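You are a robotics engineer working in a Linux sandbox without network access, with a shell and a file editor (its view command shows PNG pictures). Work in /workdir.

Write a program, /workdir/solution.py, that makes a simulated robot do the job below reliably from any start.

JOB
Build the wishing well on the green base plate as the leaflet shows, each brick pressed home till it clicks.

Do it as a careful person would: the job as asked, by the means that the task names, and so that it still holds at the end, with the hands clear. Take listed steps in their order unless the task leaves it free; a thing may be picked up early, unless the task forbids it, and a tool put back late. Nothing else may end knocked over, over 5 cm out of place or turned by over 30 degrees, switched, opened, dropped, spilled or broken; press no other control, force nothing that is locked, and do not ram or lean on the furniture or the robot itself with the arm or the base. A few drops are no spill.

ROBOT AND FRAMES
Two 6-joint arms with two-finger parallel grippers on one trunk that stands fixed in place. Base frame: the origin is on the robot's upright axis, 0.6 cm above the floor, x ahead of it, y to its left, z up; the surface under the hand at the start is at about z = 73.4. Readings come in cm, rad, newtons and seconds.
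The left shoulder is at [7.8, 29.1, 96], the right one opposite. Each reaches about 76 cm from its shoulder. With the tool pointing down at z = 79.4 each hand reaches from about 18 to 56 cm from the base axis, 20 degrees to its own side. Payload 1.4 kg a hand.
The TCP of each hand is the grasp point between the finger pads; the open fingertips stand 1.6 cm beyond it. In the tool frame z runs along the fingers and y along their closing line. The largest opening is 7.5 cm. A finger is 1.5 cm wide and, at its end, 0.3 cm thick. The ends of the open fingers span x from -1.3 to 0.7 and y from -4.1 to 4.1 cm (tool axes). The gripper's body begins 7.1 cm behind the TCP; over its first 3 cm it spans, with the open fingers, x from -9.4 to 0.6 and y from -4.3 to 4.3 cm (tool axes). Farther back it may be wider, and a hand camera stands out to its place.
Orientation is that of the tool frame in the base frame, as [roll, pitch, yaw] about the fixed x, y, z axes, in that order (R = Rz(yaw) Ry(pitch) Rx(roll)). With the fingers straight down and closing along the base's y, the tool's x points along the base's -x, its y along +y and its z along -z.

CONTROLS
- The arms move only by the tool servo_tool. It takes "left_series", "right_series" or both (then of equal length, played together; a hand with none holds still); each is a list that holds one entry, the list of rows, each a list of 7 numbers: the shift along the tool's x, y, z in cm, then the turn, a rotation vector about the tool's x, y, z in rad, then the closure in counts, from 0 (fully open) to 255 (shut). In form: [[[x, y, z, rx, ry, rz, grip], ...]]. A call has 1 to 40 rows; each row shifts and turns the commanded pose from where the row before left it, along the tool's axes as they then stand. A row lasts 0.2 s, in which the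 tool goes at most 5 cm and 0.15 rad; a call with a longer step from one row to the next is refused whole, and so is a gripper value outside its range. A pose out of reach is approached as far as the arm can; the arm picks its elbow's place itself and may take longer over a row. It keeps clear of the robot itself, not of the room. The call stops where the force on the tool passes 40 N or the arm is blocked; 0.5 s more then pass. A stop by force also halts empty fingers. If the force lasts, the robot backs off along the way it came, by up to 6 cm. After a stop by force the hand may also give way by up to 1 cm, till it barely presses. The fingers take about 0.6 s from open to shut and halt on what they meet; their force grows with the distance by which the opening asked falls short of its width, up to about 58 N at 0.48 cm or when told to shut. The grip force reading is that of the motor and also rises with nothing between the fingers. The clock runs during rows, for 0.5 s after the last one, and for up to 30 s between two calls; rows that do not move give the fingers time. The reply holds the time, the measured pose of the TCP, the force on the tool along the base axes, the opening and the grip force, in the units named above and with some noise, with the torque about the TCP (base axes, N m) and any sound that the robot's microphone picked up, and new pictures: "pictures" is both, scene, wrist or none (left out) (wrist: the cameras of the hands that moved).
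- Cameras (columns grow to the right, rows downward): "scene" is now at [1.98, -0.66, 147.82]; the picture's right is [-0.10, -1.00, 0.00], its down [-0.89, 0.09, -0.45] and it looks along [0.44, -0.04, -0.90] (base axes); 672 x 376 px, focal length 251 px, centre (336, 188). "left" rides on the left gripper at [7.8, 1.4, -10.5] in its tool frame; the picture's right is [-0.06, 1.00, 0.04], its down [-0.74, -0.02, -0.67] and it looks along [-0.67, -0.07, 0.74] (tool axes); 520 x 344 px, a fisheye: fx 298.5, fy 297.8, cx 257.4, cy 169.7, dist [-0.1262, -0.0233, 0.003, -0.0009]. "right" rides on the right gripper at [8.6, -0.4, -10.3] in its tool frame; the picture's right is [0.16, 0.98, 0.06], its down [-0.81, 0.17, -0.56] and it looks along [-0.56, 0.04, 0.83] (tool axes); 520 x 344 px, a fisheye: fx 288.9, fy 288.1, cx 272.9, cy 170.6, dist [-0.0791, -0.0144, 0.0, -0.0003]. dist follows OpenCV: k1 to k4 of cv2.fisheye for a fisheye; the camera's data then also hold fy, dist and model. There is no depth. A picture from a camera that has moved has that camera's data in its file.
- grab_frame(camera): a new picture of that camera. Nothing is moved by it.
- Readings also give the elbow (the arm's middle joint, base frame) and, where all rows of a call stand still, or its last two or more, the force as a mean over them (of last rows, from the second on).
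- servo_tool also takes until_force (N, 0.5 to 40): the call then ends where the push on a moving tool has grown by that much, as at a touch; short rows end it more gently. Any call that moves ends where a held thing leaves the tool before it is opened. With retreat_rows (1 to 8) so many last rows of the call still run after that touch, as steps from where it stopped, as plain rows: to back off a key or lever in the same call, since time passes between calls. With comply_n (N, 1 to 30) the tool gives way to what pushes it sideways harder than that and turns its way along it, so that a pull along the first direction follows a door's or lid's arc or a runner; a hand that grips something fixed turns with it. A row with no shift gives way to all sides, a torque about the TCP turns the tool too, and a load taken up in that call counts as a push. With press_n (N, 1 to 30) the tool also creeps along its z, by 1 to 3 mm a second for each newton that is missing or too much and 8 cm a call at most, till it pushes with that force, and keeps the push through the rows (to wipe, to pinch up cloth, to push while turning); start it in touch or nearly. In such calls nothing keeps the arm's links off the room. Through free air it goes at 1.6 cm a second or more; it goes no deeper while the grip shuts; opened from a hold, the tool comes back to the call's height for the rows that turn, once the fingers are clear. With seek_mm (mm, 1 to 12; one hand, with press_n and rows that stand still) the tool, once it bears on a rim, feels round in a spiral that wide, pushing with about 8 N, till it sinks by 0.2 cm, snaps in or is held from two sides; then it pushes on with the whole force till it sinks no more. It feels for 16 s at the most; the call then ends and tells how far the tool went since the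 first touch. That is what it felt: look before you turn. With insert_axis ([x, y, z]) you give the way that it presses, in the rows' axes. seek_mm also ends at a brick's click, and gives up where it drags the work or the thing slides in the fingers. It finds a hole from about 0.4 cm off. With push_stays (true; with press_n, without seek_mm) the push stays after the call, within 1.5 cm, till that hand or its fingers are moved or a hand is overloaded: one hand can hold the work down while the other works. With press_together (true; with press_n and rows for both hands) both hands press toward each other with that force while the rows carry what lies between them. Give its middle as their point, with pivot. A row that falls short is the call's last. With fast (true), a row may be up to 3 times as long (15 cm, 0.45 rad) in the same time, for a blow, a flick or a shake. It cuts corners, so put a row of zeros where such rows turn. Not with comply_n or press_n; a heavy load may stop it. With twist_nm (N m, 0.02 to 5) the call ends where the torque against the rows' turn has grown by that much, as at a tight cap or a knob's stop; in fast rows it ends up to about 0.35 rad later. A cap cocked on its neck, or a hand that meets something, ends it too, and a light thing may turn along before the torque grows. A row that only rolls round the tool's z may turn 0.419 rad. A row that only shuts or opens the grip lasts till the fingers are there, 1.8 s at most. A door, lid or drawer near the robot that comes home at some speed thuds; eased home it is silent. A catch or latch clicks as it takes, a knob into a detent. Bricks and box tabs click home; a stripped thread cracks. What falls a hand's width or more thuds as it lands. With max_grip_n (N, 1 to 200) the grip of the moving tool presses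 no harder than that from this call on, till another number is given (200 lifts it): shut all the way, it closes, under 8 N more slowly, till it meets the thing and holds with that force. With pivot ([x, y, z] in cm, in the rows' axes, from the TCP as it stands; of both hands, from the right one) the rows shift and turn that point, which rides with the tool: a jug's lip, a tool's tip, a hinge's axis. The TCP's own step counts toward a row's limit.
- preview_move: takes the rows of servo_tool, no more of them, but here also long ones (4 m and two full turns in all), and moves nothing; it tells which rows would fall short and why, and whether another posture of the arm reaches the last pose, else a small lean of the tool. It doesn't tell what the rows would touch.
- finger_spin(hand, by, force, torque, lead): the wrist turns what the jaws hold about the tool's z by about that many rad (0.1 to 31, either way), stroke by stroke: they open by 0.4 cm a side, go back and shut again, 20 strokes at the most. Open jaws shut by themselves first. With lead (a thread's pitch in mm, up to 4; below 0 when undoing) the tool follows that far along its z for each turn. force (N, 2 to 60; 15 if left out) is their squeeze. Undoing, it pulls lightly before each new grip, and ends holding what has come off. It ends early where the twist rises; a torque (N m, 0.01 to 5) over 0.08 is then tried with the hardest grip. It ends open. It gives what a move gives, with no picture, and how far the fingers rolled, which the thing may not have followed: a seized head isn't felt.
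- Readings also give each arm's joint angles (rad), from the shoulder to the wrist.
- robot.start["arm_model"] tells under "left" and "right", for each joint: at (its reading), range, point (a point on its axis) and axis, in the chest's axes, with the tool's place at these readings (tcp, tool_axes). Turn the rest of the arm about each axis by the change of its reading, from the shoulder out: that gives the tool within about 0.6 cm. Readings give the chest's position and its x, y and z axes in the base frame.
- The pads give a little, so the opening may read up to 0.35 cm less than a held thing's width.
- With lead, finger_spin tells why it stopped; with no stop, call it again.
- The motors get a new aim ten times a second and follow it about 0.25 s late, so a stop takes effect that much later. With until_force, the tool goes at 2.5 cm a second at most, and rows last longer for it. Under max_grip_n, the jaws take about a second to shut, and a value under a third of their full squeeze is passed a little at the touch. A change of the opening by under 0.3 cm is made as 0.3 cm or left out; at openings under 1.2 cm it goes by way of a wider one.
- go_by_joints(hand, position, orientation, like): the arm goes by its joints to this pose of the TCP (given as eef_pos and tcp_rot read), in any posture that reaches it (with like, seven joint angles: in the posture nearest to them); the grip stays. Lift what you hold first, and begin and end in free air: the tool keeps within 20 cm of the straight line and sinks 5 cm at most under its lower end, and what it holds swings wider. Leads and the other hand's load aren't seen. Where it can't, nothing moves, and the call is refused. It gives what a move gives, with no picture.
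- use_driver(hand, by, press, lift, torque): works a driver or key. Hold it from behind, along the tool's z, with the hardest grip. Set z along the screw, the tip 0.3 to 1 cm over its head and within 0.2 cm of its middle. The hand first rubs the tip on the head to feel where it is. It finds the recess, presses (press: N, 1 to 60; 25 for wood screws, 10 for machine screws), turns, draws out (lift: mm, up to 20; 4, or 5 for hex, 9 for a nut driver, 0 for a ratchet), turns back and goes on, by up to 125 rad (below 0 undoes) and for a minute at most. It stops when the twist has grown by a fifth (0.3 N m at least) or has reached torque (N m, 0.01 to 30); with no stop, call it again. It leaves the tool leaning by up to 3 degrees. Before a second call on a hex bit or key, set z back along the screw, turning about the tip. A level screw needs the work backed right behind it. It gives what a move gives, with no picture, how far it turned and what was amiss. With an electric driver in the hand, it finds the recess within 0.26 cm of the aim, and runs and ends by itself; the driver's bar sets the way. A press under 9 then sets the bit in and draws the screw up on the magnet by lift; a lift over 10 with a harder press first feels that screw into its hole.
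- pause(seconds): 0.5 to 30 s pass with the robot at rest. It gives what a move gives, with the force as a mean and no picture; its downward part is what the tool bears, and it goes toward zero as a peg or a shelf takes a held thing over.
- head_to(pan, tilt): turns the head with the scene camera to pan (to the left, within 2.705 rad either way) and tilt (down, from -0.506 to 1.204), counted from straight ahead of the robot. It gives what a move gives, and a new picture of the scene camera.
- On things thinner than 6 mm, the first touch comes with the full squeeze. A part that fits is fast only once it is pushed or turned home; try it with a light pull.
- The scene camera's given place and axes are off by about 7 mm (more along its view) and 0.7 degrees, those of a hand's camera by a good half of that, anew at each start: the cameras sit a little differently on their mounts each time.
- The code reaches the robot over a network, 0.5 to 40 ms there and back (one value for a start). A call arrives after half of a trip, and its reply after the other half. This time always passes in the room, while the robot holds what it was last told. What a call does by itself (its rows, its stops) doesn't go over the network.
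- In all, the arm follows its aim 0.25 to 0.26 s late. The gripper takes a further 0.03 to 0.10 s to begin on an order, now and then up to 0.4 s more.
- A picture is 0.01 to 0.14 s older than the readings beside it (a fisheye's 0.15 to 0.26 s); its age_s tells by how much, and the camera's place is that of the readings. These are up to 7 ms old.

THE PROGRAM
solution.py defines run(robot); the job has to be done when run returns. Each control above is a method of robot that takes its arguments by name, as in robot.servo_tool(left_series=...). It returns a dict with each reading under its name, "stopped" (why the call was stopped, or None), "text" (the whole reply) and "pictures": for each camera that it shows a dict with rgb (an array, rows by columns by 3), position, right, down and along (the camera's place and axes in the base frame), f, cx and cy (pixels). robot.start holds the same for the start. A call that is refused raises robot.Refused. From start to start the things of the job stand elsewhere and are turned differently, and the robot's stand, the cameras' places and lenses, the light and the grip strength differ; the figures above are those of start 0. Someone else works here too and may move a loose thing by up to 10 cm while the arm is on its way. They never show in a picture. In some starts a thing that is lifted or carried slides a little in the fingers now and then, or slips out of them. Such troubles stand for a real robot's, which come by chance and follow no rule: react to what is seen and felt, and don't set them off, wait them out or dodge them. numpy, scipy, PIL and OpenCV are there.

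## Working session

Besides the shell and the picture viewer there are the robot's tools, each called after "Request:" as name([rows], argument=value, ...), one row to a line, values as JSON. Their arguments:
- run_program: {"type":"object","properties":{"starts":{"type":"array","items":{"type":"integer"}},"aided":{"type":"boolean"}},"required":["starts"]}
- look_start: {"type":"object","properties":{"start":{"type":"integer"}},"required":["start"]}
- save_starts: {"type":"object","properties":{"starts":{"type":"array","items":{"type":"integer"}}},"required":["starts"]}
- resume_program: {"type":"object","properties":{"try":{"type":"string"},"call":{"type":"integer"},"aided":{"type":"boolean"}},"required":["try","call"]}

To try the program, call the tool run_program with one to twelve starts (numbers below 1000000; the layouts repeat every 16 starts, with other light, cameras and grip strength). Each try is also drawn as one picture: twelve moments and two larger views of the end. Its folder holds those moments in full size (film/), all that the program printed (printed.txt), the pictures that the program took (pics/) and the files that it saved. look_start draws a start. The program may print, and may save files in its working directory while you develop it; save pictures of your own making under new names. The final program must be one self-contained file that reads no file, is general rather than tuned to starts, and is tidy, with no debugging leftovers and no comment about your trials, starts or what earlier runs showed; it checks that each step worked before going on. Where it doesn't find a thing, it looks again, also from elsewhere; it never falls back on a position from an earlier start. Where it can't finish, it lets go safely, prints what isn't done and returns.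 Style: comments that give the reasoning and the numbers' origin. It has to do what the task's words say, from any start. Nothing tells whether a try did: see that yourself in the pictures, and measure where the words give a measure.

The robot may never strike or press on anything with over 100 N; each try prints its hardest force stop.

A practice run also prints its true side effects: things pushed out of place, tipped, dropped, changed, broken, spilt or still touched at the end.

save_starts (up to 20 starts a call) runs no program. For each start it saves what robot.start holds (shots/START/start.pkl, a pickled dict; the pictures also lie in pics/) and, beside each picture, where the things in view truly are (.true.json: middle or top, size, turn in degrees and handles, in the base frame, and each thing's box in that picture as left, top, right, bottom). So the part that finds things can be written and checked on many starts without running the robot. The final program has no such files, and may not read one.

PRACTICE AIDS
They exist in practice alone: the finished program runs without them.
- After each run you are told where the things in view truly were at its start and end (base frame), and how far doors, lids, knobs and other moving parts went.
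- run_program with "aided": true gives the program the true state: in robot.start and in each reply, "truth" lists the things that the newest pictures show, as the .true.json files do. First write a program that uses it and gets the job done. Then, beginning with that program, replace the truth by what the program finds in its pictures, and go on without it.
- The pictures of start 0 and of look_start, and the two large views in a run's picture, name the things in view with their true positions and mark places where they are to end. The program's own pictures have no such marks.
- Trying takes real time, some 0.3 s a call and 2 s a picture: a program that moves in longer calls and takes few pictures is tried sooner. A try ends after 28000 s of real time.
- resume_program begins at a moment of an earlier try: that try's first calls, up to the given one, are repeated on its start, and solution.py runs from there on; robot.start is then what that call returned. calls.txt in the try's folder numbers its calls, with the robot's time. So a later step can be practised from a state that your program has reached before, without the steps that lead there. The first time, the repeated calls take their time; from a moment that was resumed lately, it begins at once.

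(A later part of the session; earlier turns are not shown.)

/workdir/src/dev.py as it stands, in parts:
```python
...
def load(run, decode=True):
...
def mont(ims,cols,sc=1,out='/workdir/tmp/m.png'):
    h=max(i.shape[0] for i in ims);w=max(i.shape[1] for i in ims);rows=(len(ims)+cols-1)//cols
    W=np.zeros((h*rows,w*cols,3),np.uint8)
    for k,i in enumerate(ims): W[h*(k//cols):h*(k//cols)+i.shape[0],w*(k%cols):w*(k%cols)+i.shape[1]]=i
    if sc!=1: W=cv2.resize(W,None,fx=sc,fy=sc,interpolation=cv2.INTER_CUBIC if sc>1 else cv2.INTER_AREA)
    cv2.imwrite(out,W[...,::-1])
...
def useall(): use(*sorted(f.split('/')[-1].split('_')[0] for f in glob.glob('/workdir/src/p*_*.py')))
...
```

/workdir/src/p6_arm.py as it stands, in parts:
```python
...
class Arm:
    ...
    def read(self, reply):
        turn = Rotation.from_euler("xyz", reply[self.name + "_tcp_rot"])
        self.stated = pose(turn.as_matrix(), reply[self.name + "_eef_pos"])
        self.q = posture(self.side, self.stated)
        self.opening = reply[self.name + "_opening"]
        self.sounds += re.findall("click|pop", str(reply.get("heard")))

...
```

```bash
cd /workdir; cat src/p7_find.py src/p8_plan.py src/p9_site.py
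```

```text
# --------------------------------------------------------------------------------------
# Finding loose bricks in a hand's picture
# --------------------------------------------------------------------------------------

SHAPES = [[TILE], [LONG], [BEAM], [SLOPE], [PURPLE, GREY], [YELLOW, PINK, WHITE]]
# The range of each colour in the terms of colour_of, wide enough for glare and colour casts.
COLOURS = {
    "blue": ((-9, 0.5), (-140, -92), (0.25, 9)),
    "purple": ((-9, 0.2), (-92, -30), (0.22, 9)),
    "pink": ((-1.3, 9), (-30, 38), (0.14, 9)),
    "yellow": ((-9, 9), (60, 105), (0.8, 9)),
    "brown": ((-9, -0.5), (-10, 80), (0.05, 0.8)),
    "grey": ((-1.9, 0.2), (-180, 180), (0, 0.22)),
    "white": ((-0.7, 9), (-180, 180), (0, 0.25)),
}
GOOD_MATCH = 0.4  # true bricks give 0.55 to 0.9, chance patterns about 0.3


class Brick:
    def __init__(self, kind, T, score=0.0):
        self.kind, self.pose, self.score = kind, T, score

    @property
    def middle(self):
        return apply(self.pose, [0, 0, self.kind.height / 2])

    @property
    def bottom(self):
        return apply(self.pose, self.kind.corners)[:, 2].min()

    @property
    def top(self):
        return apply(self.pose, self.kind.corners)[:, 2].max()

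    def overlaps(self, other):
        """Whether the two would have to take up the same room."""
        first, second = (apply(b.pose, np.outer(np.linspace(-1, 1, 5), [np.ptp(b.kind.half), 0, 0])
                               + [0, 0, b.kind.height / 2]) for b in (self, other))
        return np.linalg.norm((first[:, None] - second)[..., :2], axis=-1).min() < 2.5


def busy_spots(view, tray):
    """Places with edges of all directions close together, as studs and corners have them.

    The rim and the wood's grain run one way only, and so drop out."""
    field, frame = view.edges(1), raised(tray.frame, 1.0)
    flat = table_map(view, frame, np.dstack([field, np.linalg.norm(field, axis=-1)]))
    flat = cv2.GaussianBlur(flat, (0, 0), 1.3 / CELL)
    busy = flat[..., 2] - np.hypot(flat[..., 0], flat[..., 1])
    busy[busy < 0.85 * cv2.dilate(busy, np.ones((11, 11)))] = 0  # a peak's flanks
    while busy.max() > 0.13:
        peak = np.unravel_index(busy.argmax(), busy.shape)
        yield apply(frame, [AHEAD[peak], ACROSS[peak], 0.5])
        busy[np.hypot(AHEAD - AHEAD[peak], ACROSS - ACROSS[peak]) < 3] = 0


def resting(kind, R, point, ground):
    """The pose of a brick, turned by R, that rests on the ground with its middle over a point."""
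    T = pose(R, point - R @ [0, 0, kind.height / 2])
    return raised(T, ground - apply(T, kind.corners)[:, 2].min())


def match_near(view, kind, T, reach):
    """Searches round T (base frame). Returns the match, and the pose shifted along the ground."""
    match, seen = view.search(kind, inv(view.camera) @ T, reach)
    eye, before = view.camera[:3, 3], Brick(kind, T).middle
    ray = Brick(kind, view.camera @ seen).middle - eye
    return match, shift(*eye + ray * (before - eye)[2] / min(ray[2], -1) - before) @ T


def colour_of(view, shape, T):
    """Brightness against the surroundings, hue (degrees) and chroma of a shape at T.

    Glare only ever whitens, so the darker and the more colourful pixels are the ones to go by."""
    parts = moved(T, alone(shape))
    low, high = view.window(parts, 1, 12)
    region = np.s_[low[1]:high[1], low[0]:high[0]]
    body = np.uint8(Drawing(view.lens, 1, (*low, *high), parts).label > 0)
    inside = cv2.erode(body, np.ones((3, 3))) * view.free[region] > 0
    around = (1 - cv2.dilate(body, np.ones((7, 7)))) * view.free[region] > 0
    if min(inside.sum(), around.sum()) < 50:
        return np.full(3, np.nan)
    tone, ground = (np.log(np.float32(view.rgb[region][zone]) + 12) @ OPPONENT.T
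                    for zone in (inside, around))
    strength = tone[:, 1:] @ np.median(tone[:, 1:], axis=0)
    red, yellow = tone[strength >= np.percentile(strength, 60), 1:].mean(0)
    return (np.percentile(tone[:, 0], 35) - np.percentile(ground[:, 0], 70),
            np.arctan2(yellow, red) / DEG, np.hypot(red, yellow))


def kind_by_colour(view, kinds, T):
    """Which of these kinds of one shape has the colour that is seen at T (camera's frame)."""
    if view.shows(kinds[0], T) > 0.75:
        colour = colour_of(view, kinds[0], T)
        for kind in kinds:
            low, high = np.transpose(COLOURS[kind.colour])
            if (low <= colour).all() and (colour <= high).all():
                return kind
    return None


def best(entries):
    return max(entries, key=lambda entry: entry[0])


def brick_at(view, kinds, point, ground):
    """The brick of this shape that lies about the point, if there is one."""
    shape = kinds[0]
    reach, step = (4.5, 9 * DEG) if shape.half[0] > 2 else (2.2, 22.5 * DEG)
    turns = [rot_z(yaw) for yaw in np.arange(step / 2, shape.period, step)]
    for reach, needed in ((reach, 0.2), (1.7, 0.27)):  # the second time, in the right perspective
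        match, T = best(match_near(view, shape, resting(shape, R, point, ground), reach)
                        for R in turns)
        point = Brick(shape, T).middle
        T = inv(view.camera) @ T
        if match < needed or not kind_by_colour(view, kinds, T):
            return None
    T, gain = view.fit(alone(shape), T, near_to(T, [1, 1, 0.5, 0.01, 0.01, 0.2]), view.hand)
    match, kind = view.search(shape, T, 0)[0], kind_by_colour(view, kinds, T)
    if match < GOOD_MATCH or not kind:
        return None
    b = Brick(kind, view.camera @ T, gain * match ** 2); b.match = match
    return b


def find_bricks(view, tray, wanted, known):
    """The bricks at the wanted places. Of rivals for a place, the one that explains most stays."""
    spots = list(busy_spots(view, tray))
    spots += [point for point in known if all(norm((point - spot)[:2]) > 1.5 for spot in spots)]
    rivals = [brick_at(view, kinds, point, tray.ground(point))
              for point in filter(wanted, spots) for kinds in SHAPES]
    found = []
    for brick in sorted(filter(None, rivals), key=lambda brick: -brick.score):
        if not any(brick.overlaps(other) for other in found):
            found.append(brick)
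    return found


# --------------------------------------------------------------------------------------
# Room for the hand, and the choice of a grasp
# --------------------------------------------------------------------------------------

class Obstacles:
    """Boxes (pose of the middle, half sizes, whether it is a cylinder) to keep clear of."""

    def __init__(self, boxes):
        self.inverse = np.array([inv(T)[:3] for T, _, _ in boxes])
        self.half = np.array([half for _, half, _ in boxes], float)[:, :, None]
        self.round = np.array([is_round for _, _, is_round in boxes])

    def gaps(self, T, balls):
        """For each box, its distance from the nearest of some balls (x, y, z, radius) at T."""
        local = self.inverse[:, :, :3] @ apply(T, balls[:, :3]).T + self.inverse[:, :, 3:]
        local[self.round, 0] = np.hypot(local[self.round, 0], local[self.round, 1])
        local[self.round, 1] = 0
        beyond = np.abs(local) - self.half
        distance = np.linalg.norm(beyond.clip(0), axis=1) + beyond.max(1).clip(max=0)
        return (distance - balls[:, 3]).min(1)

    def gap(self, T, balls):
        return self.gaps(T, balls).min()


def brick_boxes(kind, T):
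    """A brick's body and the block of its studs."""
    is_round, (hx, hy), inset = kind.form == "round", kind.half, PITCH / 2 - STUD_R
    return [(T @ shift(0, 0, kind.height / 2), (hx, hy, kind.height / 2), is_round),
            (T @ shift(0, 0, kind.top / 2), (hx - inset, hy - inset, kind.top / 2), is_round)]


def brick_balls(kind, T=np.eye(4)):
    """Points all round a brick."""
    (hx, hy), count = kind.half, 7 if kind.half[0] > 2 else 3
    points = list(product(np.linspace(-hx, hx, count), (-hy, 0, hy), (0, kind.height)))
    return np.c_[apply(T, points), np.zeros(len(points))]


# The robot's own cross beam, which carries the shoulders.
ROBOT_BOXES = [(shift(0, 0, 69), (14.7, 41, 20), False)]


def tray_boxes(tray):
    """The tray's rim, and the leaflet, whose foot is 3 cm behind it and which leans back."""
    hx, hy = tray.half
    leaflet = tray.frame @ shift(hx + 3, 0, -TRAY_FLOOR) @ pose(rot_y(30 * DEG))
    return ([(tray.frame @ shift(way * hx, 0, 0), (0.35, hy, TRAY_RIM), False) for way in (-1, 1)]
            + [(tray.frame @ shift(0, way * hy, 0), (hx, 0.35, TRAY_RIM), False) for way in (-1, 1)]
            + [(leaflet @ shift(10, 0, 15), (10, hy, 15), False)])


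def hand_balls(arm, opening, load=None):
    """The hand as points on the fingers' outer faces and on its load, and as balls (with a
    margin) for the gripper's body and the camera."""
    balls = [(x, y, -6.5, 1.8) for x in (-9, -6, -3, 0) for y in (-4.5, -1.5, 1.5, 4.5)]
    balls += [(*arm.mount[:3, 3], 3.2), (-4.4, 0, -12, 4.5)]
    for up in (0, 0.45, 0.9, 1.4, 2, 3, 4.2, 5.5):
        out = opening / 2 + max(thickness + growth * up for thickness, growth in FINGER_TAPERS)
        across = np.linspace(FINGER_BACK - FINGER_SLANT * up, FINGER_FRONT, 3)
        balls += [(x, way * out, TIP_Z - up, 0) for x in across for way in (-1, 1)]
    return np.concatenate([balls, brick_balls(load.kind, load.pose)]) if load else np.array(balls)


# --------------------------------------------------------------------------------------
# The building site: what stands where, and the ways between
# --------------------------------------------------------------------------------------

TABLE_Z = 73.4  # the task's rough figure; the true height is found in the hands' pictures
BIAS_SPREAD = np.array([1.3, 1.6, 2.2, 2.7, 1.5, 2.2]) * DEG  # makes "2 to 6 degrees" in all


class Site:
    """Knows the arms, the base plate with what is built on it, and the loose bricks."""

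    def __init__(self, robot):
        self.robot = robot
        self.arms = Arm(robot, "left", 1), Arm(robot, "right", -1)
        self.working = list(self.arms)  # the arms that are not parked
        self.plate = self.tray = None
        self.well = [(BASE, np.eye(4), 0)]  # as parts, in the base plate's frame
        self.stock = []

    def obstacles(self, without=None):
        boxes = list(ROBOT_BOXES)
        if self.tray:
            boxes += tray_boxes(self.tray)
            for kind, T, _ in moved(self.plate, self.well):
                boxes += brick_boxes(kind, T)
        for brick in self.stock:
            if brick is not without:
                boxes += brick_boxes(brick.kind, brick.pose)
        return Obstacles(boxes)

    def fly(self, arm, goal):
        """Goes up, over all that is in the way, and straight down to the goal."""
        start, obstacles = arm.pose, self.obstacles()
        balls = hand_balls(arm, max(arm.gap, arm.opening), arm.load)
        ends = posture(arm.side, start), posture(arm.side, goal)
        count = int(max(norm((goal - start)[:2, 3]) / 2.2, np.abs(np.diff(ends, axis=0)).max() / 0.1))
        path = [tool_pose(arm.side, q) for q in np.linspace(*ends, count + 2)]
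        heights = np.linspace(start[2, 3], goal[2, 3], len(path))
        if arm.load:  # a brick is carried no higher than need be
            heights[:] = heights.min()
        for i, T in enumerate(path):
            while (heights[i] < TABLE_Z + 30
                   and obstacles.gap(raised(T, heights[i] - T[2, 3]), balls) < 1.6):
                heights[i] += 0.5
        heights = ndimage.maximum_filter1d(heights, 5)  # the lagging arm cuts corners
        path = [raised(T, height - T[2, 3]) for T, height in zip(path, heights)]
        arm.move(*path, goal, pace=3.2)

    def park(self, arm):
        """Takes the hand out to its side, clear of the table and of the scene camera's view."""
        outward = rot_z(1.3 * arm.side)
        self.fly(arm, pose(outward @ DOWN, arm_base(arm.side) + outward @ [22, 0, -1]))
        self.working.remove(arm)

    def travel(self, arm, goal):
        """Only one arm is over the table at a time, so the two cannot meet."""
        for other in self.working[:]:
            if other is not arm:
                self.park(other)
        self.working = [arm]
        self.fly(arm, goal)

    def gaze(self, arm, point, distance, yaw=None, tilt=0):
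        """Takes a picture with the point that far off and above the fingers in the picture,
        or from the nearest such pose that the arm can take."""
        ahead = bearing(arm, point)
        roll = 0 if yaw is None else wrap(yaw - ahead)
        obstacles, balls = self.obstacles(), hand_balls(arm, WIDEST, arm.load)
        choices = product(range(-20, 50, 5), (0, 4, 8, 13, 20), (1, 0.7, 0.4, 0), (0, -0.4, 0.4))
        for lean, further, share, aside in sorted(choices, key=lambda c: (
                abs(c[0] - tilt) / 15) ** 2 + (c[1] / 5) ** 2 + 5 * (1 - c[2]) + 2 * abs(c[3])):
            ray = arm.lens.rays(arm.lens.centre * (1 + aside, 0.55))
            T = (pose(rot_z(ahead + roll * share) @ rot_y(-lean * DEG) @ DOWN, point)
                 @ shift(*-apply(arm.mount, ray * (distance + further))))
            if (arm.leeway(T) > 0.1 and tool_tip(T)[2] > point[2] + 6
                    and obstacles.gap(T, balls) > 2):
                self.travel(arm, T)
                return arm.look()
        raise Trouble("there is no place to look from")

    def nearest_arm(self, point):
        return min(self.arms, key=lambda arm: norm(point - arm_base(arm.side)))

    def overlook(self):
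        """Finds the base plate and the tray with the scene camera."""
        for arm in self.working[:]:
            self.park(arm)
        frame = shift(45, 0, TABLE_Z + TRAY_FLOOR) if self.plate is None else self.plate
        for pan, tilt in ((0, 1.05), (-0.5, 0.95), (0.5, 0.95)):
            picture = self.robot.head_to(pan=pan, tilt=tilt)["pictures"]["scene"]
            view = View(picture, Lens(picture), camera_pose(picture))
            plate, match = green_square(view, frame)
            if match > 0.45:
                self.plate = plate
                return view
        raise Trouble("the green base plate is nowhere to be seen")

    def see_well(self, view, held=(), lean=0.015):
        """Measures the base plate's pose, with all that is built on it, in a hand's picture."""
        green, hiding = green_mask(view), view.hand + list(held)

        def starts():
            yield pose(rot_z(yaw_of(self.plate)), self.plate[:3, 3])
            yield green_square(view, self.plate)[0]  # it is loose, and may have been moved

        for start in starts():
            T = inv(view.camera) @ start
            prior = near_to(T, [1, 1, 0.7, lean, lean, 0.1])
            T, share = view.fit_outline(alone(BASE), T, green, prior, hiding + moved(T, self.well[1:]))
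            log("   well share %.2f" % share) if share < 0.8 else None
            if share > 0.6:
                T, gain = view.fit(self.well, T, prior, hiding)
                return view.camera @ T
        raise Trouble("the base plate is not where it was")

    def get_bearings(self):
        """Finds each joint's bias, and the base plate's pose, from pictures of the level plate.

        The postures differ widely, so that each joint shows in them."""
        scene = self.overlook()
        self.tray, sights = Tray(scene, self.plate), []
        for arm in sorted(self.arms, key=lambda arm: -norm(self.plate[:3, 3] - arm_base(arm.side))):
            arm.gap, mounts = 5.1, []
            for roll, tilt, distance in ((0, -15, 33), (1.2, 0, 22), (0, 30, 26), (-1.2, 0, 22)):
                middle = self.plate[:3, 3]
                view = self.gaze(arm, middle, distance, bearing(arm, middle) + roll, tilt)
                mounts.append(arm.find_mount(view))
                log(" mount", arm.name, fmt(offset(arm.stated_mount, mounts[-1][0])), mounts[-1][1])
                sights.append((arm, arm.q, inv(view.camera) @ self.see_well(view, lean=0.07)))
            steps = [offset(arm.stated_mount, mount) for mount, _ in mounts]
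            arm.mount = arm.stated_mount @ nudge(np.median(steps, axis=0))
        eye = scene.camera[:3, 3]
        sight_line = (self.plate[:3, 3] - eye) / norm(self.plate[:3, 3] - eye)

        def errors(x):
            plate, bias = pose(rot_z(x[3]), x[:3]), dict(zip(self.arms, x[4:].reshape(2, 6)))
            misfits = [offset(plate, tool_pose(arm.side, q + bias[arm]) @ arm.mount @ seen)
                       / [0.12, 0.12, 0.15, 0.006, 0.006, 0.005] for arm, q, seen in sights]
            return np.r_[np.ravel(misfits), (x[4:].reshape(2, 6) / BIAS_SPREAD).ravel(),
                         np.cross(x[:3] - eye, sight_line) / 1.2]

        fit = least_squares(errors, np.r_[self.plate[:3, 3], yaw_of(self.plate), np.zeros(12)],
                            x_scale="jac", loss="soft_l1")
        log("bearings", fit.x[:4], np.degrees(fit.x[4:]).round(1), "cost", fit.cost, "worst", np.abs(fit.fun).max())
        log(fit.fun[:48].reshape(8, 6).T.round(1))
        if np.abs(fit.fun).max() > 7:
            raise Trouble("the pictures of the base plate disagree")
        for arm, bias in zip(self.arms, fit.x[4:].reshape(2, 6)):
            arm.bias = bias
        # The tray is measured anew, at the true height and with the plate as its landmark.
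        seen_at = eye + sight_line * (fit.x[2] - eye[2]) / sight_line[2]
        scene.camera = shift(*fit.x[:3] - seen_at) @ scene.camera
        self.plate = pose(rot_z(fit.x[3]), fit.x[:3])
        self.tray = Tray(scene, self.plate)

    def scan(self, view, around=None):
        """Brings the list of loose bricks up to date with a picture, or its part round a point."""
        def wanted(point):
            ray = point - view.camera[:3, 3]
            return (norm(ray) < 40 and self.tray.inset(point) > -20
                    and apply(inv(self.tray.frame), point)[0] < self.tray.half[0] + 2
                    and np.abs(apply(inv(self.plate), point)[:2]).max() > 7
                    and (-ray[2] > 0.5 * norm(ray) if around is None else norm(point - around) < 9))

        found = find_bricks(view, self.tray, wanted, [brick.middle for brick in self.stock])
        for old in self.stock[:]:
            T = inv(view.camera) @ old.pose
            rivals = [new for new in found if new.overlaps(old)]
            plain = wanted(old.middle) and norm(T[:3, 3]) < 27 and view.shows(old.kind, T) > 0.9
            if plain or any(new.kind is old.kind or new.score > old.score for new in rivals):
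                self.stock.remove(old)
            else:
                found = [new for new in found if new not in rivals]
        self.stock += found
        return found

    def sweep(self, places, distance, enough):
        """Looks at places (ahead and across in the tray's frame) with the nearer hand."""
        for place in places:
            if enough():
                return
            point = apply(self.tray.frame, [*place, 0])
            arm = self.nearest_arm(point)
            arm.gap = WIDEST
            self.scan(self.gaze(arm, point, distance, yaw_of(self.tray.frame), -10))
            log(" sweep", np.round(place), len(self.stock))
```

```bash
cd /workdir; cat src/pa_choose.py; cat src/dev.py; grep -v mount runs/014_start0/exp.txt | head -50
```

```text
# --------------------------------------------------------------------------------------
# Which hand takes a brick, how, and by which way it gets to its seat
# --------------------------------------------------------------------------------------

# How high the fingertips hold a brick over its underside: the grey ones so that the fingers
# clear the tile, the flat ones as high as still gives a hold.
HOLD = {TILE: 0.27, BEAM: 0.15, SLOPE: 0.35, LONG: 0.95, GREY: 0.95}
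USUAL_HOLD, LOW_HOLD = 0.7, 0.12
LOOSE = 4.2  # the opening that lets go of a brick: half a centimetre a side
RELAY_COST = 4.0  # of setting a brick down on the way, against the costs of awkward poses

# T is the tool's pose in the brick's frame. With a skew, the fingers come that much askew and
# turn the brick as they close, which gains reach.
Grasp = namedtuple("Grasp", "arm T tilt skew")
# The grasp, and either the seat on the base plate or a pose in the tray to set the brick down at.
Move = namedtuple("Move", "cost brick grasp seat spot")
NO_MOVE = Move(np.inf, None, None, None, None)


def cheapest(entries):
    return min(entries, key=lambda entry: entry[0])


def tip_corners(T):
    return apply(T, [[FINGER_FRONT, 0, TIP_Z], [FINGER_BACK, 0, TIP_Z]])


def grasp_pose(kind, yaw, tilt, hold):
    """The pads' middle comes over the brick's middle (a slope's lies toward its high end)."""
    T = (pose(rot_z(yaw) @ rot_y(-tilt * DEG) @ DOWN, (-0.4 * (kind is SLOPE), 0, 0))
         @ shift(0.2, 0, 0.5 - TIP_Z))
    return raised(T, hold - tip_corners(T)[:, 2].min())


@cache
def grasps(arms, kind, to_seat):
    """The ways to hold an upright brick. For a relay it may be held less well than to seat it."""
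    count = 16 if kind.form == "round" else 2 if kind.period > 2 else 4
    tilts, skews, hold = range(-10, 30, 5), [0], HOLD.get(kind, USUAL_HOLD)
    if not to_seat:  # beyond these tilts the gripper's body or the camera meets the table
        tilts, hold = (-25, -10, 0, 10, 20, 25, 30), LOW_HOLD
        skews = [0] if kind.form == "round" else [0, -12, 12, -24, 24]
        count = 4 if kind is SLOPE else count
    return [Grasp(arm, grasp_pose(kind, turn * 2 * np.pi / count, tilt, hold), tilt, skew)
            for arm, turn, tilt, skew in product(arms, range(count), tilts, skews)]


def approach(brick, grasp):
    """The tool's pose for taking the brick."""
    return brick.pose @ pose(rot_z(grasp.skew * DEG)) @ grasp.T


class Planner:
    """Rates poses of the hands; a cost of 1 is a slight awkwardness."""

    def __init__(self, site):
        self.site = site
        self.balls = {arm: hand_balls(arm, LOOSE) for arm in site.arms}
        self.failures = []  # the tool's poses at grasps that came to nothing

    def cost(self, arm, T, obstacles, bound=np.inf):
        leeway = min(arm.leeway(T), arm.leeway(raised(T, 4)))
        if leeway < 0:
            return np.inf
        *_, lean, roll = arm.angles(T)
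        cost = (max(0.4 - leeway, 0) / 0.22) ** 2 + lean ** 2 + 0.15 * roll ** 2
        if cost >= bound:
            return np.inf
        gap = obstacles.gap(T, self.balls[arm])
        return np.inf if gap < -0.25 else cost + (max(0.7 - gap, 0) / 0.35) ** 2

    def pick_cost(self, brick, grasp, obstacles, bound=np.inf):
        T = approach(brick, grasp)
        ideal = 10 if brick.kind.height > 1 else 0  # at 10 degrees a push puts no load on the wrist
        cost = ((grasp.tilt - ideal) / 16) ** 2 + (grasp.skew / 10) ** 2
        cost += sum(3 for other in self.failures if np.abs(other - T).max(0) @ [2, 2, 2, 0.2] < 2)
        return np.inf if cost >= bound else cost + self.cost(grasp.arm, T, obstacles, bound - cost)

    def endings(self, kind, seats):
        """(cost, grasp, seat) for each grasp with which a seat can be filled, the best first."""
        obstacles, found = self.site.obstacles(), []
        seats = [seat @ pose(rot_z(turn)) for seat in seats for turn in np.arange(0, 6.2, kind.period)]
        for grasp in grasps(self.site.arms, kind, True):
            costs = [self.cost(grasp.arm, self.site.plate @ seat @ grasp.T, obstacles) for seat in seats]
            if min(costs) < np.inf:
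                found.append((min(costs), grasp, seats[np.argmin(costs)]))
        return sorted(found, key=lambda entry: entry[0])

    def direct(self, brick, endings, obstacles, bound=np.inf):
        """The best way straight to a seat, if it costs less than the bound."""
        move = NO_MOVE
        for cost, grasp, seat in endings:
            if cost < bound:
                cost += self.pick_cost(brick, grasp, obstacles, bound - cost)
            if cost < bound:
                move, bound = Move(cost, brick, grasp, seat, None), cost
        return move

    def set_downs(self, kind, arm, T, obstacles):
        """(cost, the brick's pose) for free places to set down a brick, held with the tool at T."""
        tray, balls = self.site.tray, brick_balls(kind)
        (hx, hy), to_tray = tray.half, inv(tray.frame)
        for x, y in product(np.arange(3.5 - hx - tray.strip, hx - 3, 2), np.arange(4 - hy, hy - 3, 3)):
            spot = apply(tray.frame, [x, y, 0])
            spot[2] = tray.ground(spot)
            if norm(spot - arm_base(arm.side)) > 65 or obstacles.gap(pose(p=spot), np.zeros((1, 4))) < 3:
                continue
            for roll in np.linspace(-1.6, 1.6, 9):
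                B = pose(rot_z(bearing(arm, spot) + roll - yaw_of(T[:3, :3] @ DOWN)), spot)
                cost = self.cost(arm, B @ T, obstacles)
                if cost < np.inf:
                    to_edge = apply(to_tray @ B, kind.corners)[:, 0].min() + hx + tray.strip
                    room = min(obstacles.gap(B, balls), to_edge - 0.5)
                    if room > 1:
                        yield cost + 3 * max(2.2 - room, 0) ** 2, B

    def picks(self, arms, brick, obstacles, bound=np.inf):
        """(cost, grasp) for the ways to take a brick up at all, the best first."""
        found = [(self.pick_cost(brick, grasp, obstacles, bound), grasp)
                 for grasp in grasps(arms, brick.kind, False)]
        return sorted((entry for entry in found if entry[0] < bound), key=lambda entry: entry[0])

    def relay(self, arms, brick, endings, bound):
        """The best way by a free spot, from which a hand can take the brick to its seat."""
        move, obstacles = NO_MOVE, self.site.obstacles(brick)
        for first, grasp in self.picks(arms, brick, obstacles, bound - RELAY_COST)[:2]:
            ways = [(RELAY_COST + first + second + norm(B[:3, 3] - brick.middle) / 40, B)
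                    for second, B in self.set_downs(brick.kind, grasp.arm, grasp.T, obstacles)]
            for cost, B in sorted(ways, key=lambda entry: entry[0]):
                onward = self.direct(Brick(brick.kind, B), endings, obstacles, bound - cost).cost
                # If no spot leads straight on, the brick goes to where both hands get at it.
                cost += min(onward, 30 + abs(B[1, 3]) / 5)
                if cost < bound:
                    move, bound = Move(cost, brick, grasp, None, B), cost
        return move

    def choose(self, bricks, seats, arm=None):
        """The best next move for any of these bricks of one kind (and for this arm)."""
        endings = self.endings(bricks[0].kind, seats)
        if not endings:
            raise Trouble("no hand gets at the seat")
        arms = (arm,) if arm else self.site.arms
        own = [ending for ending in endings if ending[1].arm in arms]
        move = cheapest(self.direct(brick, own, self.site.obstacles(brick)) for brick in bricks)
        for brick in bricks:
            if move.cost > RELAY_COST + endings[0][0] + 1:
                move = cheapest([move, self.relay(arms, brick, endings, move.cost)])
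        return move

    def rake(self, brick):
        """For a brick too far off or too hemmed in to be grasped: the arm, the tool's pose with
        the fingertips on top of it, and the way to draw it. Turned sideways and reaching out,
        the hand gets about 8 cm farther than in a grasp."""
        obstacles, balls = self.site.obstacles(brick), brick_balls(brick.kind, brick.pose)
        top = np.r_[brick.middle[:2], balls[:, 2].max()]
        touches = [(np.inf, None, None)]
        for arm, roll, pitch in product(self.site.arms, (0, -1, 1, -1.6, 1.6), range(0, 55, 5)):
            R = rot_z(bearing(arm, top)) @ rot_y(-pitch * DEG) @ rot_z(roll) @ DOWN
            T = pose(R, top) @ shift(0, 0, -TIP_Z)
            touches.append((self.cost(arm, T, obstacles) + (pitch / 25) ** 2, arm, T))
        ways = [(np.inf, None)]
        cost, arm, T = cheapest(touches)
        for heading in np.arange(12) * 30 * DEG if arm else ():
            for length in range(2, 13, 2):
                way = rot_z(heading) @ [length, 0, 0]
                crowd = max(0.8 - obstacles.gap(shift(*way), balls), 0)
                if crowd > 1 or self.site.tray.inset(top + way) < min(self.site.tray.inset(top), -5):
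                    break
                picks = self.picks((arm,), Brick(brick.kind, shift(*way) @ brick.pose), obstacles, 8)
                onward = picks[0][0] if picks else norm(top + way - arm_base(arm.side)) / 2
                ways.append((onward + length / 4 + 2 * crowd, way))
        way = cheapest(ways)[1]
        if way is None:
            raise Trouble(f"no hand gets at the {brick.kind.name}")
        return arm, T, way

    def face_plate(self):
        """The bare plate has no front. This chooses the one that suits the arms better."""
        site, totals = self.site, []
        plates = [site.plate, site.plate @ pose(rot_z(np.pi / 2))]
        for site.plate in plates:
            totals.append(0)
            for _, kind, seat in LEAFLET:
                if kind in (LONG, GREY, BEAM, SLOPE):
                    endings = self.endings(kind, [seat])
                    costs = [min((cost + ((grasp.tilt - 10) / 16) ** 2 for cost, grasp, _ in endings
                                  if grasp.arm is arm), default=100) for arm in site.arms]
                    totals[-1] += min(costs) + min(max(costs), min(costs) + RELAY_COST)
                site.well.append((kind, seat, len(site.well)))
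            del site.well[1:]
        site.plate = plates[np.argmin(totals)]
        log("facing", np.round(totals))


import pickle, numpy as np, cv2, glob, sys
np.set_printoptions(precision=2,suppress=True,linewidth=200)
def load(run, decode=True):
    if isinstance(run,int) or str(run).isdigit(): run=glob.glob(f'/workdir/runs/{int(run):03d}_*')[0]
    f=open(run+'/log.pkl','rb'); L=[]
    while True:
        try: e=pickle.load(f)
        except Exception: break
        if decode:
            for p in e[3].get('pictures',{}).values(): p['rgb']=cv2.imdecode(p['rgb'],1)
        L.append(e)
    return L
def extra(o):
    return [l for l in o['text'].split('\n') if not l.startswith(('left_','right_','chest','head','time_s','left joints','right joints','stops so'))]
def mont(ims,cols,sc=1,out='/workdir/tmp/m.png'):
    h=max(i.shape[0] for i in ims);w=max(i.shape[1] for i in ims);rows=(len(ims)+cols-1)//cols
    W=np.zeros((h*rows,w*cols,3),np.uint8)
    for k,i in enumerate(ims): W[h*(k//cols):h*(k//cols)+i.shape[0],w*(k%cols):w*(k%cols)+i.shape[1]]=i
    if sc!=1: W=cv2.resize(W,None,fx=sc,fy=sc,interpolation=cv2.INTER_CUBIC if sc>1 else cv2.INTER_AREA)
    cv2.imwrite(out,W[...,::-1])
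import time
def use(*names):
    for n in names: exec(compile(open(glob.glob(f'/workdir/src/{n}_*.py')[0]).read(),glob.glob(f'/workdir/src/{n}_*.py')[0],'exec'),globals())
def tool(o,h): return pose(Rotation.from_euler('xyz',o[h+'_tcp_rot']).as_matrix(),o[h+'_eef_pos'])
def overlay(view,parts,crop=None,Z=3,size=None):
    """zoomed picture with thin model edges; rotated by 180 for hand cameras"""
    import copy
    if crop is None: lo,hi=view.window(parts[:1],1,15)
    else: lo,hi=np.array(crop[:2]),np.array(crop[2:])
    if size is not None:
        c=(lo+hi)//2; size=np.array(size); lo=np.clip(c-size//2,0,np.array(view.lens.size)-size); hi=lo+size
    L=copy.copy(view.lens); L.tables={}; L.focal=L.focal*Z; L.centre=(L.centre-lo+.5)*Z-.5; L.size=tuple((hi-lo)*Z)
    r,c=np.mgrid[:L.size[1],:L.size[0]]; L.tables[1]=(np.float32(L.rays(np.stack([c,r],-1))),None)
    im=cv2.resize(view.rgb[lo[1]:hi[1],lo[0]:hi[0]],None,fx=Z,fy=Z,interpolation=cv2.INTER_CUBIC)
    if parts:
        lab=Drawing(L,1,(0,0,*L.size),parts).label
        e=np.zeros(lab.shape,bool); e[1:]|=lab[1:]!=lab[:-1]; e[:,1:]|=lab[:,1:]!=lab[:,:-1]
        im[e]=im[e]*.4+np.array([255,40,40])*.6
    return im[::-1,::-1].copy() if view.lens.size[0]<600 else im
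def kind_of(name):
    for k,K in (('green',BASE),('tile',TILE),('grey two-by-six',LONG),('grey',GREY),('white',WHITE),('pink',PINK),('brown',BEAM),('sloped',SLOPE),('purple',PURPLE),('yellow',YELLOW)):
        if k in name: return K
def true_pose(t): return pose(rot_z(t['yaw']*DEG),[*t['centre'][:2],t['centre'][2]-kind_of(t['name']).top/2])
def scat(x,y,c=None,W=380,H=280,title=''):
    x=np.asarray(x,float);y=np.asarray(y,float)
    im=np.full((H,W,3),255,np.uint8); x0,x1,y0,y1=min(x.min(),0),max(x.max(),0),min(y.min(),0),max(y.max(),0)
    X=lambda v:int(20+(v-x0)/(x1-x0+1e-9)*(W-40)); Y=lambda v:int(H-20-(v-y0)/(y1-y0+1e-9)*(H-50))
    cv2.line(im,(X(0),0),(X(0),H),(200,200,200));cv2.line(im,(0,Y(0)),(W,Y(0)),(200,200,200))
    cols=[(220,0,0),(0,150,0),(0,0,230),(200,150,0),(160,0,200),(0,170,170),(0,0,0),(128,128,128)]
    for i in range(len(x)): cv2.circle(im,(X(x[i]),Y(y[i])),2,cols[int(c[i])%8] if c is not None else (0,0,0),-1)
    cv2.putText(im,'%s x %.3g..%.3g y %.3g..%.3g'%(title,x0,x1,y0,y1),(4,14),0,.42,(0,0,0)); return im
def scenes():
    """(name, picture, truth) of scene pictures with parked arms, then of the starts"""
    import json; out=[]
    for run in sorted(glob.glob('/workdir/runs/007_*'))+['/workdir/runs/010_start%d'%s for s in(0,3,8)]:
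        L=load(run,False); o=[o for n,c,k,o in L if c=='head_to'][0]; p=o['pictures']['scene']; p['rgb']=cv2.imdecode(p['rgb'],1)
        T=list(o['truth']); T+=[t for e in L for t in e[3].get('truth',[]) if 'yellow' in t['name']][:1]
        out.append((run[-7:],p,T))
    for s in range(16):
        out.append((str(s),pickle.load(open(f'/workdir/shots/{s}/start.pkl','rb'))['pictures']['scene'],json.load(open(f'/workdir/shots/{s}/pics/000_scene.true.json'))['things']))
    return out
def log(*a): print(*a)
def fmt(d): return '[%4.1f %4.1f %4.1f|%4.1f %4.1f %4.1f]'%(*d[:3]*10,*np.degrees(d[3:]))
def useall(): use(*sorted(f.split('/')[-1].split('_')[0] for f in glob.glob('/workdir/src/p*_*.py')))
def states(run):
    f=open(run+'/state.pkl','rb'); S={}
    while True:
        try: e=pickle.load(f)
        except Exception: return S
        S[e['n']]=e
_lens={}
def mkview(o,st,key=None):
    h=st['arm']; p=dict(o['pictures'][h])
    if p['rgb'].ndim<3: p['rgb']=cv2.imdecode(p['rgb'],1)
    lens=_lens.setdefault((p['f'],p['cx']),None) or Lens(p); _lens[p['f'],p['cx']]=lens
    s=1 if h=='left' else -1; T=tool_pose(s,posture(s,tool(o,h))+st['bias'])
    return View(p,lens,T@st['mount'],moved(inv(st['mount']),finger_parts(o[h+'_opening'])+[(PALM,np.eye(4),'palm')]))
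def mktray(st):
    t=Tray.__new__(Tray); t.frame,t.half=st['tray']; return t
 21 bearings [ 40.43 -11.18  73.51   0.27] [ 1.5  0.3  1.   0.1 -0.1 -3.2  1.4 -0.5  0.9 -3.3 -0.1  1.9] cost 9.221634587930932 worst 1.4661225473872648
 21 [[-0.2 -0.2  1.  -0.4  0.2 -1.1  0.7  0.1]
 [-0.2 -0.4  0.1  0.6  0.3  0.5 -0.5 -0.6]
 [-0.6  0.5  0.   0.  -0.4  0.5 -0.2  0.2]
 [-0.1 -0.7  0.1  0.1 -1.   0.   0.7  0.7]
 [ 0.1 -0.5  0.6  0.1  0.3 -0.2  0.4  0.1]
 [-0.9 -0.7  1.   0.4  0.3  1.2 -0.7 -0.4]]
 21 facing [31. 20.]
 23  sweep [-12. -28.] 4
 25  sweep [  4. -28.] 6
 27  sweep [4. 0.] 11
 29  sweep [-12.   0.] 12
 32  sweep [-12.  28.] 14
 34  sweep [ 4. 28.] 16
 34 stock ['blue tile', 'brown 2x6 plate', 'grey 2x2 brick', 'grey 2x2 brick', 'grey 2x6 brick', 'grey 2x6 brick', 'pink round brick', 'pink round brick', 'purple 2x2 brick', 'purple slope', 'purple slope', 'purple slope', 'purple slope', 'white round brick', 'white round brick', 'yellow round brick']
 34 STEP 2 blue tile t=115 cost 5.9 [ 48.07 -24.87  73.67]
 37   hover [('blue tile', 0.93, array([-0.2, -0.1,  0.2])), ('grey 2x2 brick', 0.5, array([5.3, 3. , 0.8]))]
 37   grasp right 0 0 cost 5.9 seat
 39   refine [-0.7  0.4  0.5| 0.2  0.3 -0.1] 0.90
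 43   ground 0.25 room 1.73
 44   refine [-0.8 -0.4 -1.1|-0.1  0.7 -0.2] 0.86
 46   shut [-1.2  0.0 -0.4|-0.0 -0.3 -0.0] 3.06
 48   load [-0.2  0.0  0.1|-0.1  0.4 -0.4] m0.51
 50    miss [ 0.2 -1.2 19.5| 0.1 -0.3 -0.2] raw 19.5 hand [ 0.2  0.0  0.0|-0.2 -0.7 -0.1] m0.45
 52    miss [-1.0 -0.5  9.1|-0.2  0.1 -0.2] raw 9.1 hand [-0.0 -0.0 -0.0| 0.2 -0.1  0.2] m0.48
 55    miss [ 1.9  0.3  3.9|-0.1 -0.2  0.1] raw 5.4 hand [-0.0 -0.0 -0.0| 0.0 -0.0  0.0] m0.48
 58    slide 1.2 [-6.5 -1.7 -0.5]
 60    miss [-0.5 -0.1  3.9| 0.1 -0.3  0.1] raw 2.8 hand [ 0.2 -0.0 -0.1|-0.3 -0.9 -0.1] m0.46
 62       !  heard: click
 62    press 16 ['click'] [ 0.2 -0.7 -4. ]
 67    well share 0.74
 67    check [ 0.7  2.9 -2.4|-0.6  1.7  3.1] m0.05 ['click']
 67 TROUBLE the blue tile is not on its seat
 71  sweep [  8. -21.] 15
 73  sweep [ -4. -21.] 15
 75  sweep [8. 1.] 16
 75 STEP 2 blue tile t=195 cost 6.1 [ 51.63 -18.23  76.11]
 77   hover [('blue tile', 0.92, array([ 0. , -0.2,  0. ])), ('pink round brick', 0.64, array([  3.2, -11.7,  -1.7]))]
 77   grasp right 5 0 cost 6.1 seat
 79   refine [ 1.1  0.8 -0.6|-1.8  1.7  0.1] 0.88
 83   ground 0.58 room 3.38
 84   refine [ 0.5  6.3  0.3| 0.6  1.1 -0.7] 0.76
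 86   shut [ 0.7  0.0 -0.3| 0.0  0.2 -0.0] 0.0
 86 TROUBLE the fingers did not get hold of the blue tile
 88 STEP 2 blue tile t=216 cost 6.1 [ 51.06 -18.05  76.63]
 90   hover [('blue tile', 0.91, array([ 0.6, -0.2, -0.8]))]
 90   grasp right 5 0 cost 6.1 seat
 92   refine [-2.4 -0.5  1.6|-0.9  2.2 -0.5] 0.85
 95   ground 0.90 room 2.74
 95 TROUBLE the fingers came down on something
```

```bash
cd /workdir; cat > tmp/a.py <<'E'
import sys; sys.path.insert(0,'src')
exec(open('src/dev.py').read()); useall()
L=load('runs/014_start0',False)
ims=[]
for n,c,k,o in L[58:69]:
    rows=k.get('right_series',[[]])[0]
    print(n,c,len(rows),rows[-1][-1] if rows else '',o['right_eef_pos'],o['right_opening'],o['right_grasp_force'],o['right_contact_force'],o['time_s'],[(t['name'][:5],t['centre']) for t in o.get('truth',[]) if 'green' in t['name'] or 'tile' in t['name']])
    if o['pictures']: ims.append(cv2.imdecode(o['pictures']['right']['rgb'],1)[::-1,::-1])
mont(ims,2)
E
python tmp/a.py
```

```text
58 servo_tool 2 255 [39.11, -12.66, 76.81] 3.06 57.5 [-0.6, -0.2, 0.5] 152.4 [('green', [39.5, -12.2, 74.4]), ('blue ', [39.5, -12.2, 75.2])]
59 servo_tool 2 255 [39.21, -12.64, 76.77] 3.06 57.9 [-0.9, -0.9, 1.6] 153.4 [('green', [39.5, -12.2, 74.4]), ('blue ', [39.5, -12.2, 75.2])]
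60 servo_tool 1 255 [39.21, -12.63, 76.77] 3.06 58.0 [-0.8, -0.3, 2.3] 154.1 [('green', [39.5, -12.2, 74.4]), ('blue ', [39.5, -12.2, 75.2])]
61 servo_tool 3 255 [39.21, -12.63, 76.71] 3.06 58.4 [-1.5, -0.6, 7.3] 155.4 [('green', [39.5, -12.2, 74.4]), ('blue ', [39.5, -12.2, 75.2])]
62 servo_tool 3 255 [39.23, -12.7, 76.37] 3.06 57.7 [-1.1, -0.6, 14.4] 156.6 [('green', [39.5, -12.2, 74.4]), ('blue ', [39.5, -12.2, 74.9])]
63 servo_tool 2 255 [39.25, -12.66, 76.46] 3.06 58.2 [-1.3, 0.2, 4.0] 157.5 [('green', [39.5, -12.2, 74.4]), ('blue ', [39.5, -12.2, 74.9])]
64 servo_tool 2 255 [39.23, -12.66, 76.46] 3.06 57.9 [-0.9, 0.1, 2.5] 158.4 [('green', [39.5, -12.2, 74.4]), ('blue ', [39.5, -12.2, 74.9])]
65 servo_tool 1 112 [39.24, -12.65, 76.46] 3.3 0.0 [1.1, -0.2, 4.4] 163.9 [('green', [39.5, -12.2, 74.4]), ('blue ', [39.5, -12.2, 74.9])]
66 servo_tool 4 112 [39.03, -12.75, 80.57] 3.3 0.0 [-0.6, 0.2, -1.6] 165.3 [('green', [39.3, -12.3, 78.5]), ('blue ', [39.3, -12.3, 78.9])]
67 servo_tool 1 112 [39.03, -12.74, 80.55] 3.3 0.0 [-0.7, -0.1, -1.7] 166.0 [('green', [39.3, -12.3, 78.5]), ('blue ', [39.3, -12.3, 78.9])]
68 servo_tool 1 109 [39.03, -12.71, 80.6] 3.3 0.0 [-0.1, -0.2, -1.2] 171.8 [('green', [39.3, -12.3, 78.5]), ('blue ', [39.3, -12.3, 79.0])]
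```

View /workdir/tmp/m.png

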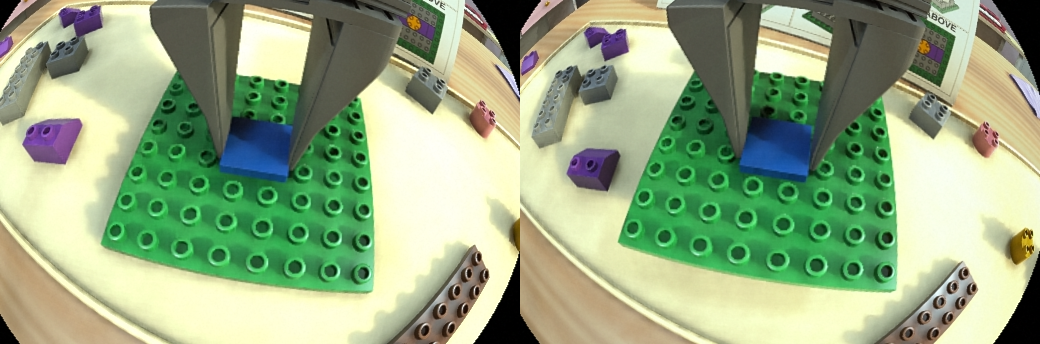

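```bash
cd /workdir; cat > tmp/a.py <<'E'
import sys; sys.path.insert(0,'src')
exec(open('src/dev.py').read()); useall()
run,a,b=sys.argv[1],int(sys.argv[2]),int(sys.argv[3]); names=sys.argv[4].split(',') if len(sys.argv)>4 else ['green']
L=load(glob.glob('runs/'+run)[0],False)
ims=[]
for n,c,k,o in L[a:b]:
    h='left' if 'left_series' in k or k.get('hand')=='left' else 'right'
    rows=k.get(h+'_series',[[]])[0]
    print(n,h[0],len(rows),rows[-1][-1] if rows else c,o[h+'_eef_pos'],np.degrees(o[h+'_tcp_rot']).round(1),o[h+'_opening'],o[h+'_contact_force'],o['time_s'],o.get('heard') or '',*['%s %s %s'%(t['name'][:5],t['centre'],t['yaw']) for t in o.get('truth',[]) if any(x in t['name'] for x in names)])
    if o['pictures'] and h in o['pictures']: ims.append(cv2.imdecode(o['pictures'][h]['rgb'],1)[::-1,::-1])
if ims: mont(ims,2)
E
python tmp/a.py 014_start11 76 90 green,tile
```

```text
76 r 1 255 [41.51, 3.24, 76.85] [ 178.6    6.4 -162.5] 3.08 [-1.5, -1.5, 0.1] 215.1  green [42.2, 2.6, 74.1] 17.0 blue  [42.2, 2.5, 75.3] 107.0
77 r 1 255 [41.61, 3.2, 76.42] [ 178.6    6.2 -162.6] 3.08 [-5.4, -4.1, 0.1] 216.0  green [42.3, 2.6, 74.1] 17.0 blue  [42.3, 2.6, 74.9] 108.0
78 r 2 255 [41.63, 3.2, 76.43] [ 178.6    6.4 -162.6] 3.08 [3.8, 3.7, 3.1] 216.9  green [42.3, 2.6, 74.1] 17.0 blue  [42.3, 2.6, 74.9] 108.0
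79 r 1 255 [41.56, 3.25, 76.39] [ 178.6    6.4 -162.5] 3.08 [2.3, 1.5, 3.8] 217.6  green [42.3, 2.6, 74.1] 17.0 blue  [42.3, 2.6, 74.9] 108.0
80 r 4 255 [41.56, 3.24, 76.19] [ 178.6    6.5 -162.5] 3.08 [1.2, 1.4, 8.6] 219.1  green [42.3, 2.6, 74.1] 17.0 blue  [42.3, 2.6, 74.8] 108.0
81 r 5 255 [41.49, 3.19, 75.81] [ 178.8    6.4 -162.5] 3.08 [-2.1, -0.4, 13.1] 220.6  green [42.3, 2.6, 74.1] 17.0 blue  [42.3, 2.6, 74.6] 108.0
82 r 5 255 [41.43, 3.07, 75.57] [ 178.8    6.5 -162.6] 3.08 [1.9, 3.3, 22.3] 222.1  green [42.3, 2.6, 74.1] 17.0 blue  [42.3, 2.6, 74.6] 108.0
83 r 5 255 [41.3, 3.0, 75.34] [ 178.9    6.4 -162.5] 3.08 [-0.3, -0.1, 29.1] 223.7  green [42.3, 2.6, 74.1] 17.0 blue  [42.3, 2.6, 74.6] 108.0
84 r 4 255 [41.05, 2.96, 74.76] [ 179.2    6.1 -162.3] 3.08 [1.9, 3.7, 33.4] 225.0 click green [42.3, 2.6, 74.1] 17.0 blue  [42.3, 2.6, 74.6] 108.0
85 r 6 255 [41.39, 3.31, 75.83] [ 178.7    7.5 -162.4] 3.08 [-1.9, -0.9, 14.5] 226.7 pop green [42.3, 2.6, 74.1] 17.0 blue  [42.3, 2.6, 74.6] 108.0
86 r 9 255 [41.48, 3.28, 76.13] [ 178.4    7.9 -162.5] 3.08 [3.8, 3.8, 4.1] 229.0  green [42.2, 2.5, 74.1] 17.0 blue  [42.2, 2.5, 74.6] 107.0
87 r 1 112 [41.52, 3.24, 76.18] [ 178.4    7.9 -162.6] 3.26 [1.0, 0.9, 2.8] 235.0  green [42.2, 2.5, 74.1] 17.0 blue  [42.2, 2.5, 74.6] 108.0
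88 r 4 112 [41.21, 3.0, 79.96] [ 178.7    7.2 -162.5] 3.17 [3.5, 2.3, -1.4] 236.3  green [41.9, 2.3, 77.8] 17.0 blue  [41.9, 2.3, 78.3] 107.0
89 r 1 112 [41.25, 2.95, 79.92] [ 178.8    7.1 -162.5] 3.17 [0.0, 0.0, -0.4] 237.0  green [41.9, 2.3, 77.8] 17.0 blue  [41.9, 2.3, 78.3] 107.0
```

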